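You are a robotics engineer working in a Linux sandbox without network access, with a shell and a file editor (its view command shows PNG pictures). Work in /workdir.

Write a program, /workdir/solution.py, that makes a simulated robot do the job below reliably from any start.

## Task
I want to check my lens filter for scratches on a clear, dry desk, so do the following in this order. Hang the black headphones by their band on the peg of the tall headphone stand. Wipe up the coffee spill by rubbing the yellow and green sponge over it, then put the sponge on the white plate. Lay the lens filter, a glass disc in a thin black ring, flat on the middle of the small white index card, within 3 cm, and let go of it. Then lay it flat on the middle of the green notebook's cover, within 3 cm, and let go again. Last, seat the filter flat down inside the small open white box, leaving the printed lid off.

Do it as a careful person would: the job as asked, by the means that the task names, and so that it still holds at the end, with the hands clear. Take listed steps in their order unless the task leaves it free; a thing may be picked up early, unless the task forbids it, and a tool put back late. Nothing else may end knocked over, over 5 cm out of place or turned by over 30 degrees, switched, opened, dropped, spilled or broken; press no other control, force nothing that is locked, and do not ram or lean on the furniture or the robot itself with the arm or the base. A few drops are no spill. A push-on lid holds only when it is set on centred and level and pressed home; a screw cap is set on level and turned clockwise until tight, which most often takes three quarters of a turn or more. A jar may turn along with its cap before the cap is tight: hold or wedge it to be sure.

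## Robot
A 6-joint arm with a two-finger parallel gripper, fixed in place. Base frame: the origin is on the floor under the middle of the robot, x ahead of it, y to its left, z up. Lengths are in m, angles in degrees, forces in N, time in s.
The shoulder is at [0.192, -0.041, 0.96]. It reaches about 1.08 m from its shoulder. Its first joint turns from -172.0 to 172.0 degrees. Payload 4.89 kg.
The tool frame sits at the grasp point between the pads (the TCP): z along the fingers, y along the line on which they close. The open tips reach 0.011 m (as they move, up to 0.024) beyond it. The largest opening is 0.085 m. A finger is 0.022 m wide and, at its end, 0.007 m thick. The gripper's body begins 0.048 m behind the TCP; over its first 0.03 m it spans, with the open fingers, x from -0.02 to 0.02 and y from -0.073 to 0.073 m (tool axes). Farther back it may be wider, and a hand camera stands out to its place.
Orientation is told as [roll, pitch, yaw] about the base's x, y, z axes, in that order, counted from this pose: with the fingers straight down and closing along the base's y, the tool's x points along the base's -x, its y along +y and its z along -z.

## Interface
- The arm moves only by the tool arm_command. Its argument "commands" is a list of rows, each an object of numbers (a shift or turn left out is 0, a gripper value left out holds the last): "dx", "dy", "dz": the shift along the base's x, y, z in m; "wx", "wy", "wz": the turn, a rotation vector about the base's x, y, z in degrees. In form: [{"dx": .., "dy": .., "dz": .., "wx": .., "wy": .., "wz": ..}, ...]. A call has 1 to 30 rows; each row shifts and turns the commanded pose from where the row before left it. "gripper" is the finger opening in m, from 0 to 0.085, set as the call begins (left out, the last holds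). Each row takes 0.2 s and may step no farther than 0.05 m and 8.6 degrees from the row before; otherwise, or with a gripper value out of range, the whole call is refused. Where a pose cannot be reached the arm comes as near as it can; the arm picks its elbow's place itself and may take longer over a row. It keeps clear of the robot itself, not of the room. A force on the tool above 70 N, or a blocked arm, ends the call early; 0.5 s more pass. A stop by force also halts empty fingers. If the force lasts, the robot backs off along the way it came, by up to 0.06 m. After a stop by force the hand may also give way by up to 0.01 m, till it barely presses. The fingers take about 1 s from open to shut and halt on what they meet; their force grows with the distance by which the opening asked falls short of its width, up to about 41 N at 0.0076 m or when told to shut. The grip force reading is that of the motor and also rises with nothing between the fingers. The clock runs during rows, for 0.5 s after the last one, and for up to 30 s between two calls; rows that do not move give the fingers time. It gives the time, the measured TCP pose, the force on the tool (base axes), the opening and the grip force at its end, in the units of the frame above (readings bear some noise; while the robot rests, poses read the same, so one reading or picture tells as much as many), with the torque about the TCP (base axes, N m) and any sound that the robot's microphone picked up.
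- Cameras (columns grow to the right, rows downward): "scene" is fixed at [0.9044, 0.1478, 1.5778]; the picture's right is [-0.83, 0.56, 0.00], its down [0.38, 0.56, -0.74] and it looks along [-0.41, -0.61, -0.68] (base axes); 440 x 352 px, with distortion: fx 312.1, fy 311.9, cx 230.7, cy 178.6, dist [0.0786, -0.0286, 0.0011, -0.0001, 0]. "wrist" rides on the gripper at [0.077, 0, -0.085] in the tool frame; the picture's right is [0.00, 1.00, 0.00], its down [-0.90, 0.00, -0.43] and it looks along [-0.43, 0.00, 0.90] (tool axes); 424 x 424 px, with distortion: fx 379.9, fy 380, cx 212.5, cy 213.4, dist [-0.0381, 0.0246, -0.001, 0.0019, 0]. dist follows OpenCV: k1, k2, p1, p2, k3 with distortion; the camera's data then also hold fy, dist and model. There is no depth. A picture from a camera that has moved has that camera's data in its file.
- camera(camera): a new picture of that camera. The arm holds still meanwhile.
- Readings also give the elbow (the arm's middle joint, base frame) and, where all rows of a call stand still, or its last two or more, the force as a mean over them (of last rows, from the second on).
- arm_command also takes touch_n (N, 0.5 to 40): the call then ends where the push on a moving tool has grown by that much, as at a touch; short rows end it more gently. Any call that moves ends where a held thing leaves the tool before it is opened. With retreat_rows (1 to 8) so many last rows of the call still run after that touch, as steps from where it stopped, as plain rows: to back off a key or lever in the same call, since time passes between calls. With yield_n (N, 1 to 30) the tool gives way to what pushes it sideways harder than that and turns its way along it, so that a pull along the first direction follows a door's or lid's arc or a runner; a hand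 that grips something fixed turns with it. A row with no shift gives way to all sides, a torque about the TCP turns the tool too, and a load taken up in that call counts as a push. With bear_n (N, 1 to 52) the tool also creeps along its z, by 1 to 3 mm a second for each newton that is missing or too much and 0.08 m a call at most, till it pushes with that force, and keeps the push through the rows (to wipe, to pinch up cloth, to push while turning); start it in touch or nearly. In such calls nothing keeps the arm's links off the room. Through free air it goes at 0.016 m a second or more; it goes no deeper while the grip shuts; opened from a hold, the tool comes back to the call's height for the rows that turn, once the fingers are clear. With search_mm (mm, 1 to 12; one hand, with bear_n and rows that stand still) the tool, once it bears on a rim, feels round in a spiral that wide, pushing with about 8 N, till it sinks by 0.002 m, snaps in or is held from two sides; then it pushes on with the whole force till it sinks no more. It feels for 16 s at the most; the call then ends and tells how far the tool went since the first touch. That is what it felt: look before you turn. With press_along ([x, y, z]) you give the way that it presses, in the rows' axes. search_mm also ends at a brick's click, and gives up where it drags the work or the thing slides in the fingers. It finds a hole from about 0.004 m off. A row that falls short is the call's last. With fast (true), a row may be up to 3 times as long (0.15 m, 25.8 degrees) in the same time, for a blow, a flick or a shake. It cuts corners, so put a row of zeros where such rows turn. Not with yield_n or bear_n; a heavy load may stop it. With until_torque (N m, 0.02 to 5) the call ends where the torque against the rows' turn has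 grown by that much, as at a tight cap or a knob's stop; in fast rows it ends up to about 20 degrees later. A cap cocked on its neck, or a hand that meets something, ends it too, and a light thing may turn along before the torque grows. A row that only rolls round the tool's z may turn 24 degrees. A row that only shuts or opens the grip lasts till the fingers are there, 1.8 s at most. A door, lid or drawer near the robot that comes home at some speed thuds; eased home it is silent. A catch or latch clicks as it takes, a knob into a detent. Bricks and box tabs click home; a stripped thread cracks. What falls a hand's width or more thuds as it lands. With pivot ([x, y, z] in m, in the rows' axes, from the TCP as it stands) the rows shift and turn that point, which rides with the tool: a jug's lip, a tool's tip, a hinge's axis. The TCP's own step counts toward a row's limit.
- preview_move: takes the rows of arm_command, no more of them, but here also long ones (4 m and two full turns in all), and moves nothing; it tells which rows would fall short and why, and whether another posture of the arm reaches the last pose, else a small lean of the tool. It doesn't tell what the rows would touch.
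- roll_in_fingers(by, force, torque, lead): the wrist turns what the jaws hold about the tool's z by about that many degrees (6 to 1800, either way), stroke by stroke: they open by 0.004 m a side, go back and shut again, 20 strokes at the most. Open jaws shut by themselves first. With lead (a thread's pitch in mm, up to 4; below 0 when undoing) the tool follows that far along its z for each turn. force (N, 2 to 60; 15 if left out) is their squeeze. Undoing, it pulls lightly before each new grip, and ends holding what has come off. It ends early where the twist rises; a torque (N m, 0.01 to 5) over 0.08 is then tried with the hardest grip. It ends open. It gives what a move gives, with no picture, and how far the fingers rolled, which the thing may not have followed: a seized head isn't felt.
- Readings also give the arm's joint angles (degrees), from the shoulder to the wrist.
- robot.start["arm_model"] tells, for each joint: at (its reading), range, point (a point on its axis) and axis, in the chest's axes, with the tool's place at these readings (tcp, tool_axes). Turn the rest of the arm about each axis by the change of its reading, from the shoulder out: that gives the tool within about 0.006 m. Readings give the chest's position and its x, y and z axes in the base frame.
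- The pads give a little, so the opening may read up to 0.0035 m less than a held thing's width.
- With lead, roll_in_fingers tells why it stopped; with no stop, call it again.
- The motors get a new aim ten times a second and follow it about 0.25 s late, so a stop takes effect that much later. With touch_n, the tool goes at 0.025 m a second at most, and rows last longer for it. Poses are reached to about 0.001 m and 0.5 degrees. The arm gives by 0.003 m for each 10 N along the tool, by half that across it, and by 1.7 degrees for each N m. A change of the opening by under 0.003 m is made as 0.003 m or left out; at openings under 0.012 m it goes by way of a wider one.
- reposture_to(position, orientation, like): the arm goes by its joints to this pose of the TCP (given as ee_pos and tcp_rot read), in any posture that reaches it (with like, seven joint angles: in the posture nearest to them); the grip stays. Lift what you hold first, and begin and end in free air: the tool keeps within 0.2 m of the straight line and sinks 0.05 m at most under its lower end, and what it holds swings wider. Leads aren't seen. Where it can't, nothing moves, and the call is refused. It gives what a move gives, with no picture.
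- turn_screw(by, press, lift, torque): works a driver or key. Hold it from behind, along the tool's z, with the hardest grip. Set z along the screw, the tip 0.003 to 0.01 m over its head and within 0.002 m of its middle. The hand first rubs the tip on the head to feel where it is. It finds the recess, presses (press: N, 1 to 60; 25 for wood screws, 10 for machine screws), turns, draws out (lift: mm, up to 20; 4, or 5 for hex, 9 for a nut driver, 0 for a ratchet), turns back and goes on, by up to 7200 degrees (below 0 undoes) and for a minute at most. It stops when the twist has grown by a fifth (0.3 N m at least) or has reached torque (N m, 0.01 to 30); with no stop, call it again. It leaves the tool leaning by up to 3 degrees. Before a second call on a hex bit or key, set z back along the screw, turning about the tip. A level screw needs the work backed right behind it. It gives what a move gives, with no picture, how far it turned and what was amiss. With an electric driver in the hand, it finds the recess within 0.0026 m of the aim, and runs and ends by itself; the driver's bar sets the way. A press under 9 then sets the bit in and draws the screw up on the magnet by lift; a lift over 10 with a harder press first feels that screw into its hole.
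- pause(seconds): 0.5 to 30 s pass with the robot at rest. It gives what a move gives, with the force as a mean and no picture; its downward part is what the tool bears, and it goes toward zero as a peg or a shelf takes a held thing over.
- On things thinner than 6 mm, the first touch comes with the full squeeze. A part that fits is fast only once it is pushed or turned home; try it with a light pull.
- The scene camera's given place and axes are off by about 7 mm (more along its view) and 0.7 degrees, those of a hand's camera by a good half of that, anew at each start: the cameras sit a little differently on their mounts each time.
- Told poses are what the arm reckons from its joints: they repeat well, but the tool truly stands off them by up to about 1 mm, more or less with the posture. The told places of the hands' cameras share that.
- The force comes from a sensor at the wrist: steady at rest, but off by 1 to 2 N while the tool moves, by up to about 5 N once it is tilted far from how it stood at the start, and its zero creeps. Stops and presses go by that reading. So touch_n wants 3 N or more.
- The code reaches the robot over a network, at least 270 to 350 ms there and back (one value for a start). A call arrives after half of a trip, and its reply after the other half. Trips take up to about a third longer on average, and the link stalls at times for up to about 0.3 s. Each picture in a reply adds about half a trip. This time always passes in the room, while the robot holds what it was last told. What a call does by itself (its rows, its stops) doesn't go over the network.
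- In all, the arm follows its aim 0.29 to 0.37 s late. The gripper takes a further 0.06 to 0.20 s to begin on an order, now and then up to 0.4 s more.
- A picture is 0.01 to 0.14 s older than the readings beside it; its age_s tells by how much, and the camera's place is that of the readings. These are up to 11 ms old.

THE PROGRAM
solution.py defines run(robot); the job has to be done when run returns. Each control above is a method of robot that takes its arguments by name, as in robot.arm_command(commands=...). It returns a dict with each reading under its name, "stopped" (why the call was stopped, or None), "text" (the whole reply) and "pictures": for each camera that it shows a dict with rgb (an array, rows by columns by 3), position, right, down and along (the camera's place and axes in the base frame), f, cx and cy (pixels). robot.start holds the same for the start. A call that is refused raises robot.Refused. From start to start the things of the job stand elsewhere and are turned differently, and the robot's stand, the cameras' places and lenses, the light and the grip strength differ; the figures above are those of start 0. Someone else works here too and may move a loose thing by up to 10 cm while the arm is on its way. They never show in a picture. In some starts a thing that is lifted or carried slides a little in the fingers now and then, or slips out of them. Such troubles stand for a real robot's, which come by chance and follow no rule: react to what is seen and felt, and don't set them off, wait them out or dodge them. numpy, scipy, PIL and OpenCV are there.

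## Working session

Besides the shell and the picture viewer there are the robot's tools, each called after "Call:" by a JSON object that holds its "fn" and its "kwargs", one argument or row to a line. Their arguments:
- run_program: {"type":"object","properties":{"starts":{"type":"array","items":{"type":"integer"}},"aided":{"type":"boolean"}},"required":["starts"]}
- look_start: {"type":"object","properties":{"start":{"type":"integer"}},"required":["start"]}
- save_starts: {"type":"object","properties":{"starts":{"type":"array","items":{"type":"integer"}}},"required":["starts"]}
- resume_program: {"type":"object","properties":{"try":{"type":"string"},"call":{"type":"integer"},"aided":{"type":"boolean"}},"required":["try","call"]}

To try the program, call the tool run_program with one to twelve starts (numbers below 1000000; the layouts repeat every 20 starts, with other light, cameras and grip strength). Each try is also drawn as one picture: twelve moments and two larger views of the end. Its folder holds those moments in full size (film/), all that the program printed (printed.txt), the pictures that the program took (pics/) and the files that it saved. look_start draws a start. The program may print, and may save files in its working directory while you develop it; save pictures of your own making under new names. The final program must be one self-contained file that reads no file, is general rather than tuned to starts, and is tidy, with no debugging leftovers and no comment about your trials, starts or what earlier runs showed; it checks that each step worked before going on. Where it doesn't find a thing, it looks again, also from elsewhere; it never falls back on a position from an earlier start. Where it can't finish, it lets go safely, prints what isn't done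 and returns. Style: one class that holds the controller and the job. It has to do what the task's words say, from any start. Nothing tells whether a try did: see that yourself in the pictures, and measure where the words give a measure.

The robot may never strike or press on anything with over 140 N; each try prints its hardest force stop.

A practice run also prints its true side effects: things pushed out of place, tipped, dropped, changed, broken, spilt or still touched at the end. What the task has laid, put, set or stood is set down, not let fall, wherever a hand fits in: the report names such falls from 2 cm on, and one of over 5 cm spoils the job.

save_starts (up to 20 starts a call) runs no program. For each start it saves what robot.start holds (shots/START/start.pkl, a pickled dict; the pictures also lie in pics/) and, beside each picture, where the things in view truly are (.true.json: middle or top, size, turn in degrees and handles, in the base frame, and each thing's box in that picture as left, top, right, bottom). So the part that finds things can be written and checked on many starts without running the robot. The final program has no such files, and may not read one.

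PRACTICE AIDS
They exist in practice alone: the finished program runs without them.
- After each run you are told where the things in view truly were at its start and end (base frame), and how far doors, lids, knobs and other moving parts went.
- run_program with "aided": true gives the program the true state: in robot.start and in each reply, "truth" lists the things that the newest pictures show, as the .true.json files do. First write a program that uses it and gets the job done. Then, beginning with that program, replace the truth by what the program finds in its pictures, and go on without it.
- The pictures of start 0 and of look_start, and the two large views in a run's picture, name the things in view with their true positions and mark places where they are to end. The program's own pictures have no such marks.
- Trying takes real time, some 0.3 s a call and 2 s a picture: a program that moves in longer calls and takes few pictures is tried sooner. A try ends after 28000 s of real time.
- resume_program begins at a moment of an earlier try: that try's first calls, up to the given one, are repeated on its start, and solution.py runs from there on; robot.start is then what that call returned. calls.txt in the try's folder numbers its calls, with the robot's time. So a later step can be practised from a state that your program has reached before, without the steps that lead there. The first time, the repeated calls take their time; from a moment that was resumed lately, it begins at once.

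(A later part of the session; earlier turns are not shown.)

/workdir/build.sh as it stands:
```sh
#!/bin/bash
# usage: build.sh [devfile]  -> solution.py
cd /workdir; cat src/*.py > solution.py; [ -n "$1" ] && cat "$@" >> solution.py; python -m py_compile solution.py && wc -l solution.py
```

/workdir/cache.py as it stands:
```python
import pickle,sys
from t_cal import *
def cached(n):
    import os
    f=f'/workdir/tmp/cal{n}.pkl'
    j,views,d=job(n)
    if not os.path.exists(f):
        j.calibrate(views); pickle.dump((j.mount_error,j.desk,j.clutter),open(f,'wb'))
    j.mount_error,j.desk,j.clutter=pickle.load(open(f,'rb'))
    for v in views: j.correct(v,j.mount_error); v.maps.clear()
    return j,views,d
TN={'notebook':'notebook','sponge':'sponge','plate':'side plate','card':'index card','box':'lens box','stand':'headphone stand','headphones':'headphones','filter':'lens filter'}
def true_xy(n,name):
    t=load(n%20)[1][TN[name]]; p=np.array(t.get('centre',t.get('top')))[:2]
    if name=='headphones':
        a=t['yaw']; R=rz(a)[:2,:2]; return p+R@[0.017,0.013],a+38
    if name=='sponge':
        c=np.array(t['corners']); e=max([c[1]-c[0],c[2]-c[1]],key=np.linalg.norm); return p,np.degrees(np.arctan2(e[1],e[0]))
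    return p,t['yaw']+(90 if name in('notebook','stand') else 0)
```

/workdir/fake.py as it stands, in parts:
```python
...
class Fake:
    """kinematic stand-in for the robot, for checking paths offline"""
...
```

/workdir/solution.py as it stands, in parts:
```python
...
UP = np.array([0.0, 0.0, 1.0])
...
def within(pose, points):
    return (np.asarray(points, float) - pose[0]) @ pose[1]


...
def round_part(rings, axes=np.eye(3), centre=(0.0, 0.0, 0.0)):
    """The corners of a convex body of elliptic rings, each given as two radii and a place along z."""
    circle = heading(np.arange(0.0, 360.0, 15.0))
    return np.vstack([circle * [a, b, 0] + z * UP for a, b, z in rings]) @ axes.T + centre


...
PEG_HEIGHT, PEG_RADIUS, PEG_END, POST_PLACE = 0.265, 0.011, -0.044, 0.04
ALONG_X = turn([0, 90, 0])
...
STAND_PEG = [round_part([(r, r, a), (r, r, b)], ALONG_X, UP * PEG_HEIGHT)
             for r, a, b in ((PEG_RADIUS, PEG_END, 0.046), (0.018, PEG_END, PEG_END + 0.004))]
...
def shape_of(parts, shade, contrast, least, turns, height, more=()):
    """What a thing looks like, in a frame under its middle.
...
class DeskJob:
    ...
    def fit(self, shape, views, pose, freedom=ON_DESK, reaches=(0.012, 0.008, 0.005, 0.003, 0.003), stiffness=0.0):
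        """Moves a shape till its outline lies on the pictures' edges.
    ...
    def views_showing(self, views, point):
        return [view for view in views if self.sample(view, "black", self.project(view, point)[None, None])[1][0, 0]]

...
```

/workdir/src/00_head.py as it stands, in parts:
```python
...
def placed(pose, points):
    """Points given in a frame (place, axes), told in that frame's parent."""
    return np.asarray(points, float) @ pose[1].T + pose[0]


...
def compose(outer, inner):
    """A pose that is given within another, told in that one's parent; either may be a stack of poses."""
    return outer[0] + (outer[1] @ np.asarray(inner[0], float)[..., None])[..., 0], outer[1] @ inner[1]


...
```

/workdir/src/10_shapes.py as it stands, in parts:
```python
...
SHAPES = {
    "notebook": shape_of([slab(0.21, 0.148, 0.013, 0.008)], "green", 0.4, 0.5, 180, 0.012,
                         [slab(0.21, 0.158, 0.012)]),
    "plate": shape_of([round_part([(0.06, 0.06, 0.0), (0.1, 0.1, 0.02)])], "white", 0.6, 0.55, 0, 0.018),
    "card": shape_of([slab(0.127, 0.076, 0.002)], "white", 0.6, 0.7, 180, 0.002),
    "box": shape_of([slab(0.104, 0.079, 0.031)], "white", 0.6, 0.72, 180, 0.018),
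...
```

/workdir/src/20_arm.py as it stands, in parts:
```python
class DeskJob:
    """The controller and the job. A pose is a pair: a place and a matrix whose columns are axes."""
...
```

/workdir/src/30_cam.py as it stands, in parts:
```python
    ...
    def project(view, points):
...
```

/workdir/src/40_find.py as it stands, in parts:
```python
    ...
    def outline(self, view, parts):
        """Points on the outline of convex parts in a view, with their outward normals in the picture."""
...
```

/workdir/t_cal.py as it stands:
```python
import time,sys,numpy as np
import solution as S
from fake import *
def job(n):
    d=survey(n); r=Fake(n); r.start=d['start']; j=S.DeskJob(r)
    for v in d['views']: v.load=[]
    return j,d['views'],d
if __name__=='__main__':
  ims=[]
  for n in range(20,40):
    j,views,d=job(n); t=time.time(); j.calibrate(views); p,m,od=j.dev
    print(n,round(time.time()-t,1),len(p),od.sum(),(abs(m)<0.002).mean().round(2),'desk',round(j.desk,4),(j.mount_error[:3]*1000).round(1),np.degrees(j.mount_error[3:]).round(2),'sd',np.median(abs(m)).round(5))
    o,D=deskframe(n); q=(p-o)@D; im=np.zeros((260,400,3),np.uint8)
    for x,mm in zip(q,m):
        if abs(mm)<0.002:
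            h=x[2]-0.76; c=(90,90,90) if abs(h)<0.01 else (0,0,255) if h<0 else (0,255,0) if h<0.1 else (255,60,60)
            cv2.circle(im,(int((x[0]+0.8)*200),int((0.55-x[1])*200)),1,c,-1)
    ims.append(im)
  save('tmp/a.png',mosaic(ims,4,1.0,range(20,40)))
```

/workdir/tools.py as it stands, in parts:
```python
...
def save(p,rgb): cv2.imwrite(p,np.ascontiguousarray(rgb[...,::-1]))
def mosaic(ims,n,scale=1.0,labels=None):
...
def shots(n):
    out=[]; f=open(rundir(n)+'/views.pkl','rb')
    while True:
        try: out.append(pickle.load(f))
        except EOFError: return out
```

View /workdir/runs/012_start10/film.png

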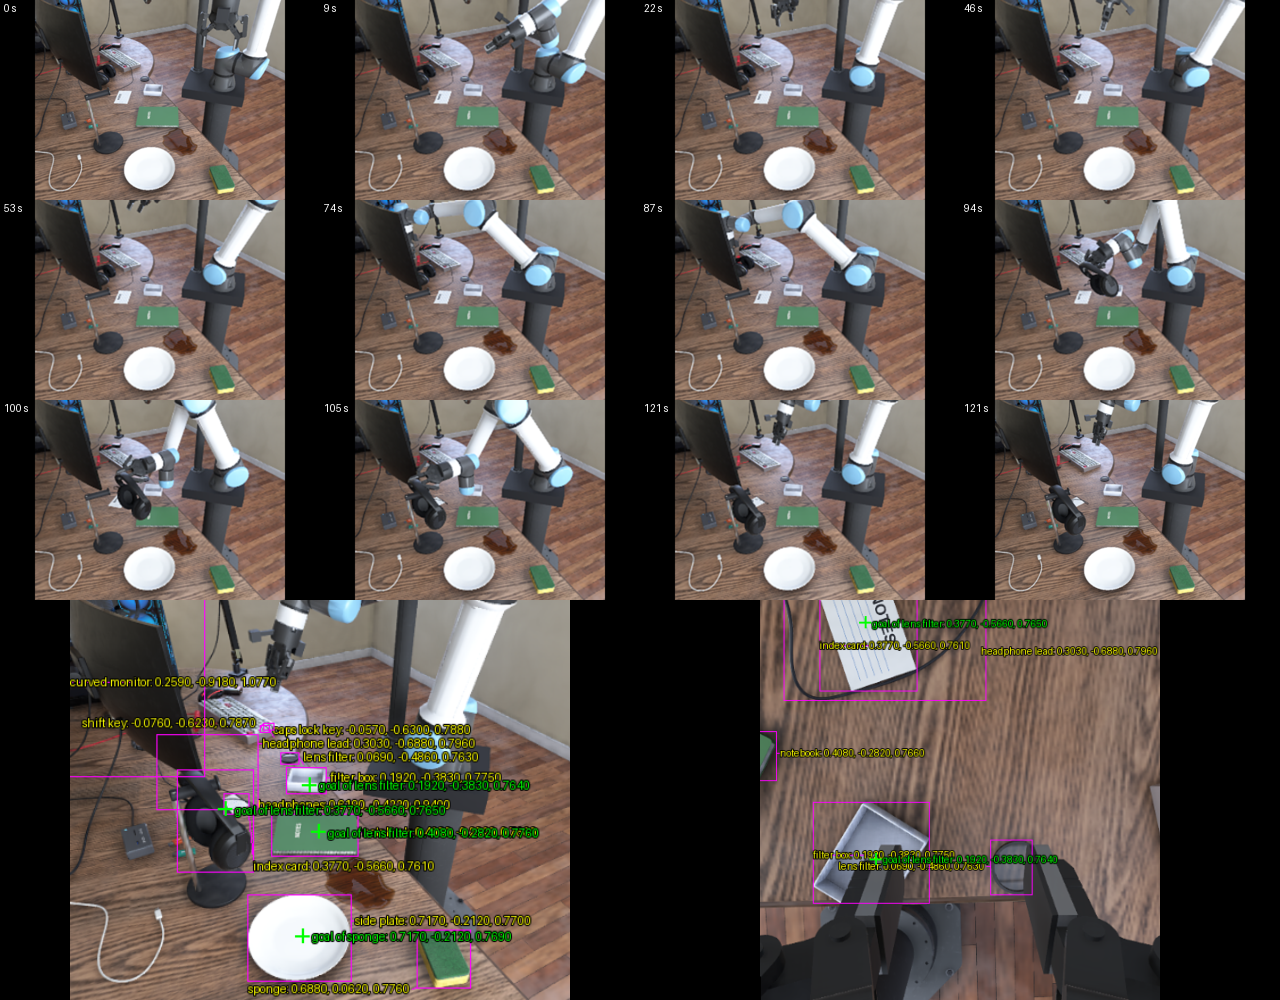

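```bash
cd /workdir; stat -c '%y %n' runs/012_*/{solution.py,log.txt,film.png} | cut -c12-19,36-; grep -v "search\b" runs/012_start0/log.txt | sed -n 27,62p | cut -c1-210; echo;  grep -v "search\b" runs/012_start18/log.txt | sed -n 27,75p | cut -c1-210
```

```text
03:09:00 runs/012_start0/solution.py
03:09:00 runs/012_start10/solution.py
03:09:00 runs/012_start18/solution.py
03:08:59 runs/012_start9/solution.py
03:33:52 runs/012_start0/log.txt
03:12:00 runs/012_start10/log.txt
03:17:51 runs/012_start18/log.txt
03:23:34 runs/012_start9/log.txt
00:00:00 runs/012_start0/film.png
00:00:00 runs/012_start10/film.png
00:00:00 runs/012_start18/film.png
00:00:00 runs/012_start9/film.png
74.5 travel<line_up<move_headphones<hang_headphones 14 {'gripper': 0.085} p [ 0.1787 -0.9096  0.9287] F [0.8, 0.1, -0.3] gap 0.0851 0.0 q [-89  64  25  97  94  28]  
PIC 13 line_up<move_headphones<hang_headphones<run<<module>
  notice headphones 0.0012 [ 0.2174 -0.9841  0.7612] -97
77.2 grip<take<move_headphones<hang_headphones<run 4 {'gripper': 0.075} p [ 0.1787 -0.9096  0.929 ] F [0.2, -0.1, 0.0] gap 0.0752 0.0 q [-89  64  24  97  94  28]  
78.4 take<move_headphones<hang_headphones<run 1  p [ 0.1746 -0.9173  0.891 ] F [0.3, -0.1, 0.3] gap 0.0752 0.1 q [-89  66  25 100  94  28]  
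82.1 take<move_headphones<hang_headphones<run 8 {'touch_n': 7} p [ 0.1686 -0.9273  0.8207] F [0.3, -0.1, -0.4] gap 0.0752 0.1 q [-90  71  26 106  94  27]  
84.5 grip<close_on<take<move_headphones<hang_headphones 4 {'gripper': 0.0} p [ 0.1687 -0.9273  0.8209] F [0.5, -0.4, 0.1] gap 0.0459 40.3 q [-90  71  27 106  94  27]  
86.3 take<move_headphones<hang_headphones 4  p [ 0.1688 -0.9273  0.8561] F [0.0, 0.2, -3.2] gap 0.0459 40.6 q [-90  70  23 102  94  27]  
88.9 move_headphones<hang_headphones<run<<module> 8  p [ 0.192  -0.8136  0.857 ] F [0.6, -0.9, -2.7] gap 0.0459 40.2 q [-87  50  61 118  98  50]  
92.1 lower<move_headphones<hang_headphones 12 {'touch_n': 4.0} p [ 0.1918 -0.8139  0.8213] F [0.1, 0.1, -1.7] gap 0.0459 40.2 q [-87  52  62 122  97  50] STOP stopped in row 12: the force on the tool changed by
94.2 grip<let_go<move_headphones<hang_headphones<run 4 {'gripper': 0.075} p [ 0.1918 -0.814   0.8214] F [0.4, 0.0, 0.0] gap 0.0752 0.1 q [-87  52  62 122  97  50]  
96.6 withdraw<move_headphones<hang_headphones 7  p [ 0.2059 -0.8021  0.9198] F [0.5, 0.1, -0.6] gap 0.0752 0.1 q [-86  46  60 112  98  51]  
100.0 travel<look_at<find 10  p [ 0.1767 -0.8701  0.9549] F [-0.7, 0.7, -0.1] gap 0.0752 0.1 q [-96  53  42 100  70 104]  
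PIC 14 look_at<find<move_headphones<hang_headphones
  notice headphones 0.0014 [ 0.2174 -0.8855  0.7615] -117
103.7 travel<line_up<hang_headphones<run 7 {'gripper': 0.085} p [ 0.1333 -0.9072  0.8967] F [0.4, 0.0, 0.2] gap 0.0851 0.1 q [-94  63  31 100  86 148]  
PIC 15 line_up<hang_headphones<run<<module><_run_code
  notice headphones 0.0028 [ 0.2149 -0.8864  0.7615] -117
106.6 grip<take<hang_headphones<run<<module> 4 {'gripper': 0.044} p [ 0.1332 -0.9071  0.897 ] F [0.3, -0.1, 0.2] gap 0.0439 0.1 q [-94  63  31 100  86 148]  
107.7 take<hang_headphones<run<<module> 1  p [ 0.1322 -0.9119  0.8674] F [0.1, 0.0, 0.1] gap 0.0439 0.0 q [-95  64  31 103  86 148]  
111.5 take<hang_headphones<run<<module> 8 {'touch_n': 7} p [ 0.1379 -0.9204  0.7971] F [0.0, 0.0, 0.6] gap 0.0439 0.0 q [-94  69  32 109  86 148]  
113.9 grip<close_on<take<hang_headphones<run 4 {'gripper': 0.0} p [ 0.138  -0.9205  0.7975] F [0.3, -0.3, 1.0] gap 0.0165 40.9 q [-94  69  32 109  86 148]  
116.2 take<hang_headphones<run 6  p [ 0.1375 -0.9209  0.8575] F [-0.2, 0.1, -3.2] gap 0.0165 41.2 q [-94  67  27 102  86 148]  
PIC 16 hang_headphones<run<<module><_run_code<_run_module_as_main
  fit check_hold 0.97 0.15 shift [ 1.4  1.6 -2.4] turn [ 0.5 -0.4  0. ]
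125.8 travel<face_peg<put_on_peg<hang_headphones 35  p [ 0.572  -0.5984  1.0463] F [-2.5, 1.1, -3.1] gap 0.0165 40.6 q [-68  52  92 247  59 135]  
PIC 17 face_peg<put_on_peg<hang_headphones<run<<module>
  fit check_hold 0.96 0.15 shift [ 0.2 -1.  -0.8] turn [ 0.2 -0.1  1.3]
  fit face_peg 0.37 0.74 shift [ 1.2 -0.6  0. ] turn [0. 0. 0.]
134.1 travel<look_at<find 19  p [ 0.5425 -0.5782  1.0147] F [-0.2, -0.1, -2.2] gap 0.0165 40.4 q [-67  24  91 141  68 129]  
PIC 18 look_at<find<face_peg<put_on_peg
  notice stand None [ 0.7065 -0.6506  0.7605] -43
141.2 travel<look_at<find 14  p [ 0.7119 -0.5353  1.0679] F [0.5, -0.1, -3.1] gap 0.0165 41.0 q [-43  45  43 101 106 131]  
PIC 19 look_at<find<face_peg<put_on_peg
  notice stand 0.0012 [ 0.7072 -0.6505  0.7605] -45
148.8 travel<face_peg<put_on_peg<hang_headphones 29  p [ 0.5773 -0.6024  1.0451] F [-2.4, 1.5, -2.5] gap 0.0165 41.0 q [-70  53  88 246  49 139]  

78.7 travel<line_up<move_headphones<hang_headphones 20 {'gripper': 0.085} p [ 0.1536 -0.9258  0.9235] F [0.7, -1.1, 0.3] gap 0.0853 0.1 q [ -90   60   37  115   99 -152]  
PIC 13 line_up<move_headphones<hang_headphones<run<<module>
  notice headphones 0.002 [ 0.1812 -1.0206  0.7619] -98
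81.4 grip<take<move_headphones<hang_headphones<run 4 {'gripper': 0.075} p [ 0.1536 -0.9257  0.9235] F [0.9, -1.2, 0.0] gap 0.0752 0.0 q [ -90   60   37  115   99 -152]  
83.4 take<move_headphones<hang_headphones<run 1  p [ 0.1468 -0.9412  0.8877] F [0.0, -1.2, 0.4] gap 0.0752 0.0 q [ -90   64   33  116   99 -153]  
87.1 take<move_headphones<hang_headphones<run 8 {'touch_n': 7} p [ 0.1353 -0.9604  0.8213] F [0.3, -1.2, 0.6] gap 0.0752 0.1 q [ -91   72   28  118   99 -153]  
89.9 grip<close_on<take<move_headphones<hang_headphones 4 {'gripper': 0.0} p [ 0.1353 -0.9603  0.8216] F [0.8, -1.3, 2.7] gap 0.0461 32.3 q [ -91   72   28  118   99 -153]  
92.8 take<move_headphones<hang_headphones 4  p [ 0.1346 -0.9606  0.8561] F [0.0, -1.1, -2.4] gap 0.0461 32.3 q [ -91   70   26  115   99 -153]  
96.0 move_headphones<hang_headphones<run<<module> 11  p [ 0.2095 -0.843   0.8561] F [-0.8, -0.9, -2.9] gap 0.0461 31.7 q [ -83   57   49  111  109 -105]  
98.7 lower<move_headphones<hang_headphones 12 {'touch_n': 4.0} p [ 0.2094 -0.8429  0.8307] F [-0.7, -0.4, -2.2] gap 0.0461 31.8 q [ -83   58   50  114  108 -105] STOP stopped in row 9: the force on the tool cha
101.0 grip<let_go<move_headphones<hang_headphones<run 4 {'gripper': 0.075} p [ 0.2094 -0.8429  0.831 ] F [0.0, -1.1, 0.1] gap 0.0756 0.1 q [ -83   58   50  114  109 -105]  
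104.2 withdraw<move_headphones<hang_headphones 7  p [ 0.2406 -0.83    0.9243] F [-0.4, -0.8, 0.2] gap 0.0756 0.0 q [ -81   53   45  104  109 -103]  
106.1 travel<look_at<find 3  p [ 0.24   -0.8919  0.9646] F [-0.1, -0.7, 0.3] gap 0.0756 0.1 q [ -82   61   26   99  107 -122]  
PIC 14 look_at<find<move_headphones<hang_headphones
  notice headphones 0.0013 [ 0.2058 -0.9186  0.7709] -138
117.4 travel<line_up<hang_headphones<run 42 {'gripper': 0.085} p [ 0.1178 -0.9089  0.9051] F [0.1, -1.3, -0.1] gap 0.0853 0.1 q [-95  62  30 101  87 168]  
PIC 15 line_up<hang_headphones<run<<module><_run_code
  notice headphones 0.0034 [ 0.2036 -0.9206  0.7709] -138
120.3 grip<take<hang_headphones<run<<module> 4 {'gripper': 0.044} p [ 0.118  -0.9088  0.9056] F [-0.3, -0.8, 0.1] gap 0.0439 0.1 q [-95  62  31 102  87 167]  
121.6 take<hang_headphones<run<<module> 1  p [ 0.1164 -0.9161  0.8755] F [-0.8, -1.5, 0.4] gap 0.0439 0.2 q [-95  65  30 102  87 168]  
125.3 take<hang_headphones<run<<module> 7 {'touch_n': 7} p [ 0.1181 -0.924   0.8059] F [-0.3, -0.8, 0.2] gap 0.0439 0.0 q [-95  69  30 108  88 168]  
127.6 grip<close_on<take<hang_headphones<run 4 {'gripper': 0.0} p [ 0.118  -0.9238  0.8062] F [-0.7, -1.8, 0.6] gap 0.0158 33.0 q [-95  69  31 108  88 168]  
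130.0 take<hang_headphones<run 7  p [ 0.1185 -0.9241  0.8659] F [-0.9, -0.8, -1.7] gap 0.0158 33.0 q [-95  67  26 101  88 168]  
PIC 16 hang_headphones<run<<module><_run_code<_run_module_as_main
  fit check_hold 0.97 0.17 shift [ 0.9 -1.  -8. ] turn [-0.5  0.4  1.1]
141.2 travel<face_peg<put_on_peg<hang_headphones 43  p [ 0.5396 -0.6311  1.0462] F [-3.6, 1.0, -1.6] gap 0.0158 33.2 q [-75  54  86 247  45 141]  
PIC 17 face_peg<put_on_peg<hang_headphones<run<<module>
  fit check_hold 0.95 0.19 shift [ 0.6 -0.3 -2.5] turn [ 0.5 -0.4  1.5]
  fit face_peg 0.36 0.75 shift [ 1.1 -1.   0. ] turn [0. 0. 0.]
149.0 travel<look_at<find 21  p [ 0.51   -0.6105  1.0148] F [-0.5, -1.3, -1.1] gap 0.0158 33.2 q [-71  25  89 140  67 128]  
PIC 18 look_at<find<face_peg<put_on_peg
  notice stand None [ 0.6723 -0.6854  0.761 ] -46
155.4 travel<look_at<find 13  p [ 0.6781 -0.5682  1.0694] F [-0.8, -1.1, -3.0] gap 0.0151 32.9 q [-47  43  46 103 105 130]  
PIC 19 look_at<find<face_peg<put_on_peg
  notice stand 0.0008 [ 0.6718 -0.6849  0.761 ] -46
162.9 travel<face_peg<put_on_peg<hang_headphones 29  p [ 0.5365 -0.6314  1.0446] F [-3.9, 1.6, -0.6] gap 0.0151 32.6 q [-75  54  86 246  45 142]  
PIC 20 face_peg<put_on_peg<hang_headphones<run<<module>
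  fit check_hold 0.96 0.19 shift [ 0.6  1.4 -2.4] turn [ 2.8 -2.7  1.4]
  fit face_peg 0.31 0.7 shift [ 1.1 -1.4  0. ] turn [0. 0. 0.]
170.8 travel<look_at<find 20  p [ 0.5102 -0.6093  1.015 ] F [0.0, -0.9, -1.5] gap 0.0148 32.5 q [-71  25  90 140  67 128]  
PIC 21 look_at<find<face_peg<put_on_peg
  notice stand None [ 0.6718 -0.6849  0.761 ] -46
177.4 travel<look_at<find 13  p [ 0.6771 -0.5678  1.0684] F [0.0, -2.0, -3.4] gap 0.0148 32.6 q [-47  42  47 104 105 129]  
PIC 22 look_at<find<face_peg<put_on_peg
  notice stand 0.0007 [ 0.6713 -0.6852  0.761 ] -45
184.9 travel<face_peg<put_on_peg<hang_headphones 28  p [ 0.5341 -0.6309  1.0446] F [-3.8, 0.9, -1.2] gap 0.0148 32.8 q [-75  51  90 243  47 140]  
PIC 23 face_peg<put_on_peg<hang_headphones<run<<module>
  fit check_hold 0.96 0.19 shift [ 1.1  2.  -1.2] turn [ 2.6 -2.1  1.2]
  fit face_peg 0.48 0.57 shift [ 1.3 -2.2  0. ] turn [0. 0. 0.]
```

```bash
cd /workdir; cat > t_show.py <<'EOF'
import sys; from tools import *; import solution as S
from fake import Fake
def job_at(n,d):
    j=S.DeskJob(Fake(n if isinstance(n,int) else int(n.split('start')[-1]))); j.things=dict(d['things']); j.held,j.hold,j.desk,j.mount_error,j.clutter=d['held'],d['hold'],d['desk'],d['err'],d['clutter']
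    j.desk_outline=d.get('desk_outline'); j.place,j.axes=d['view'].tool; j.gap=d['view'].gap; return j
def overlay(j,v,names=None):
    im=v.rgb.copy()
    for name,pose in j.things.items():
        if name==j.held: pose=S.compose(v.tool,j.hold)
        if names and name not in names: continue
        P,_=j.outline(v,[S.placed(pose,p) for p in S.SHAPES[name].parts])
        for x in j.project(v,P)[::2]: cv2.circle(im,(int(round(x[0])),int(round(x[1]))),1,(255,0,255),-1)
    return im
if __name__=='__main__':
    ims=[];L=[]; plain='-p' in sys.argv; A=[a for a in sys.argv[1:] if a[0]!='-']
    for a in A:
        n,idx=a.split(':'); n=int(n) if n.isdigit() else '/workdir/runs/'+n; D=shots(n)
        for i in idx.split(','):
            for k in (range(int(i.split('..')[0]),int(i.split('..')[1])+1) if '..' in i else [int(i)]):
                d=D[k]; j=job_at(n,d); ims.append(d['view'].rgb if plain else overlay(j,d['view'])); L.append(f'{str(n)[-4:]}:{k%len(D)}')
    cols=4 if len(ims)<=12 else 5
    save('tmp/a.png',mosaic(ims,cols,0.8 if cols==4 else 0.64,L))
EOF
./build.sh; python t_show.py 10:15,16,17,18 9:15,-2,-1 0:17,19 18:14,17,23
```

```text
1071 solution.py
```

View /workdir/tmp/a.png

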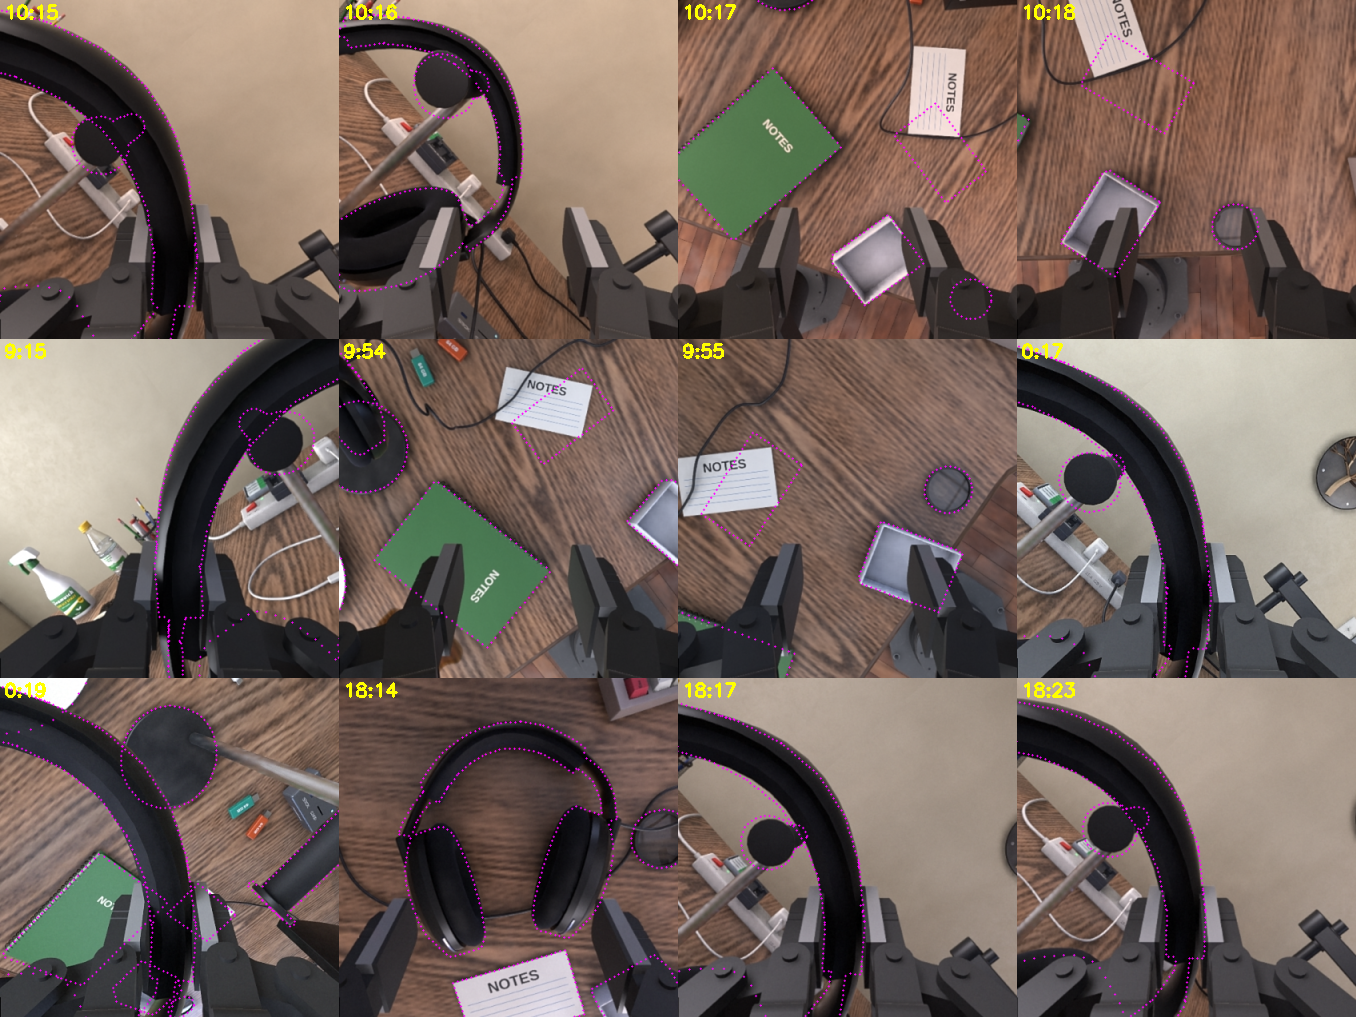

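```bash
cd /workdir; cat > t_dbg.py <<'EOF'
from t_show import *
from cache import true_xy
from solution import *
V=[]
for n in (10,9,0,18):
    D=shots(n); p,yaw=true_xy(n,'stand'); pose=(np.r_[p,0.76],rz(yaw))
    for d in D:
        v=d['view']; lip=placed(pose,[PEG_END,0,PEG_HEIGHT]); j=job_at(n,d)
        if np.linalg.norm(v.place-lip)<0.3 and j.views_showing([v],lip): V.append((n,j,v,pose,d['who'][:10]))
print(len(V))
for end in (-0.048,-0.044,-0.040):
  for r in (0.014,0.015,0.016,0.017):
    sh=shape_of([round_part([(r, r, end), (r, r, end+0.004)], ALONG_X, UP * PEG_HEIGHT)],'black',0.6,0.5,0,0.26)
    out={}
    for n,j,v,pose,w in V[::3]:
        f=j.fit(sh,[v],pose,np.diag([0.001]*6)[[1,2]],stiffness=0.3); out.setdefault(w,[]).append([f.support,*within(pose,f.pose[0])[1:]*1000])
    print(end,r,{w:np.round(np.mean(x,axis=0),2).tolist() for w,x in out.items()})
ims=[]
for n,j,v,pose,w in [x for x in V if x[4].startswith('look')][::4][:8]:
    j.things={'stand':pose}; c=j.project(v,placed(pose,[0,0,PEG_HEIGHT])); im=cv2.resize(v.rgb,None,fx=3,fy=3,interpolation=cv2.INTER_CUBIC)
    P,_=j.outline(v,[placed(pose,p) for p in STAND_PEG])
    for x in j.project(v,P): cv2.circle(im,(int(x[0]*3+1.5),int(x[1]*3+1.5)),1,(255,0,255),-1)
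    ims.append(cv2.getRectSubPix(im,(640,640),(c[0]*3,c[1]*3)))
save('tmp/a.png',mosaic(ims,4,0.55))
EOF
python t_dbg.py
```

```text
61
-0.048 0.014 {'face_peg<p': [0.96, -0.11, 3.7], 'hang_on_pe': [0.64, 2.44, 1.43], 'look_at<fi': [0.2, -3.24, 1.29]}
-0.048 0.015 {'face_peg<p': [0.99, -0.15, 4.53], 'hang_on_pe': [0.63, 2.85, 2.54], 'look_at<fi': [0.19, -3.01, 0.98]}
-0.048 0.016 {'face_peg<p': [1.0, -0.2, 5.65], 'hang_on_pe': [0.61, 3.5, 4.27], 'look_at<fi': [0.18, -2.58, 0.37]}
-0.048 0.017 {'face_peg<p': [0.78, -0.25, 6.91], 'hang_on_pe': [0.77, 3.54, 5.97], 'look_at<fi': [0.17, -2.39, -0.06]}
-0.044 0.014 {'face_peg<p': [0.95, 0.07, 2.13], 'hang_on_pe': [0.64, 1.49, 0.84], 'look_at<fi': [0.17, 1.79, -5.31]}
-0.044 0.015 {'face_peg<p': [0.98, -0.01, 3.08], 'hang_on_pe': [0.63, 1.75, 1.93], 'look_at<fi': [0.14, 1.99, -5.7]}
-0.044 0.016 {'face_peg<p': [0.99, -0.04, 4.01], 'hang_on_pe': [0.63, 2.47, 3.14], 'look_at<fi': [0.15, 1.98, -5.84]}
-0.044 0.017 {'face_peg<p': [0.86, -0.07, 5.27], 'hang_on_pe': [0.76, 2.8, 5.59], 'look_at<fi': [0.15, 1.96, -5.96]}
-0.04 0.014 {'face_peg<p': [0.84, 0.24, 0.54], 'hang_on_pe': [0.6, 0.64, 0.2], 'look_at<fi': [0.73, 0.54, 0.75]}
-0.04 0.015 {'face_peg<p': [0.97, 0.15, 1.61], 'hang_on_pe': [0.63, 0.81, 1.34], 'look_at<fi': [0.76, -0.24, 1.34]}
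-0.04 0.016 {'face_peg<p': [0.99, 0.11, 2.41], 'hang_on_pe': [0.64, 1.37, 2.49], 'look_at<fi': [0.74, -1.26, 1.51]}
-0.04 0.017 {'face_peg<p': [0.95, 0.05, 3.66], 'hang_on_pe': [0.71, 1.93, 4.41], 'look_at<fi': [0.7, -1.61, 2.63]}
```

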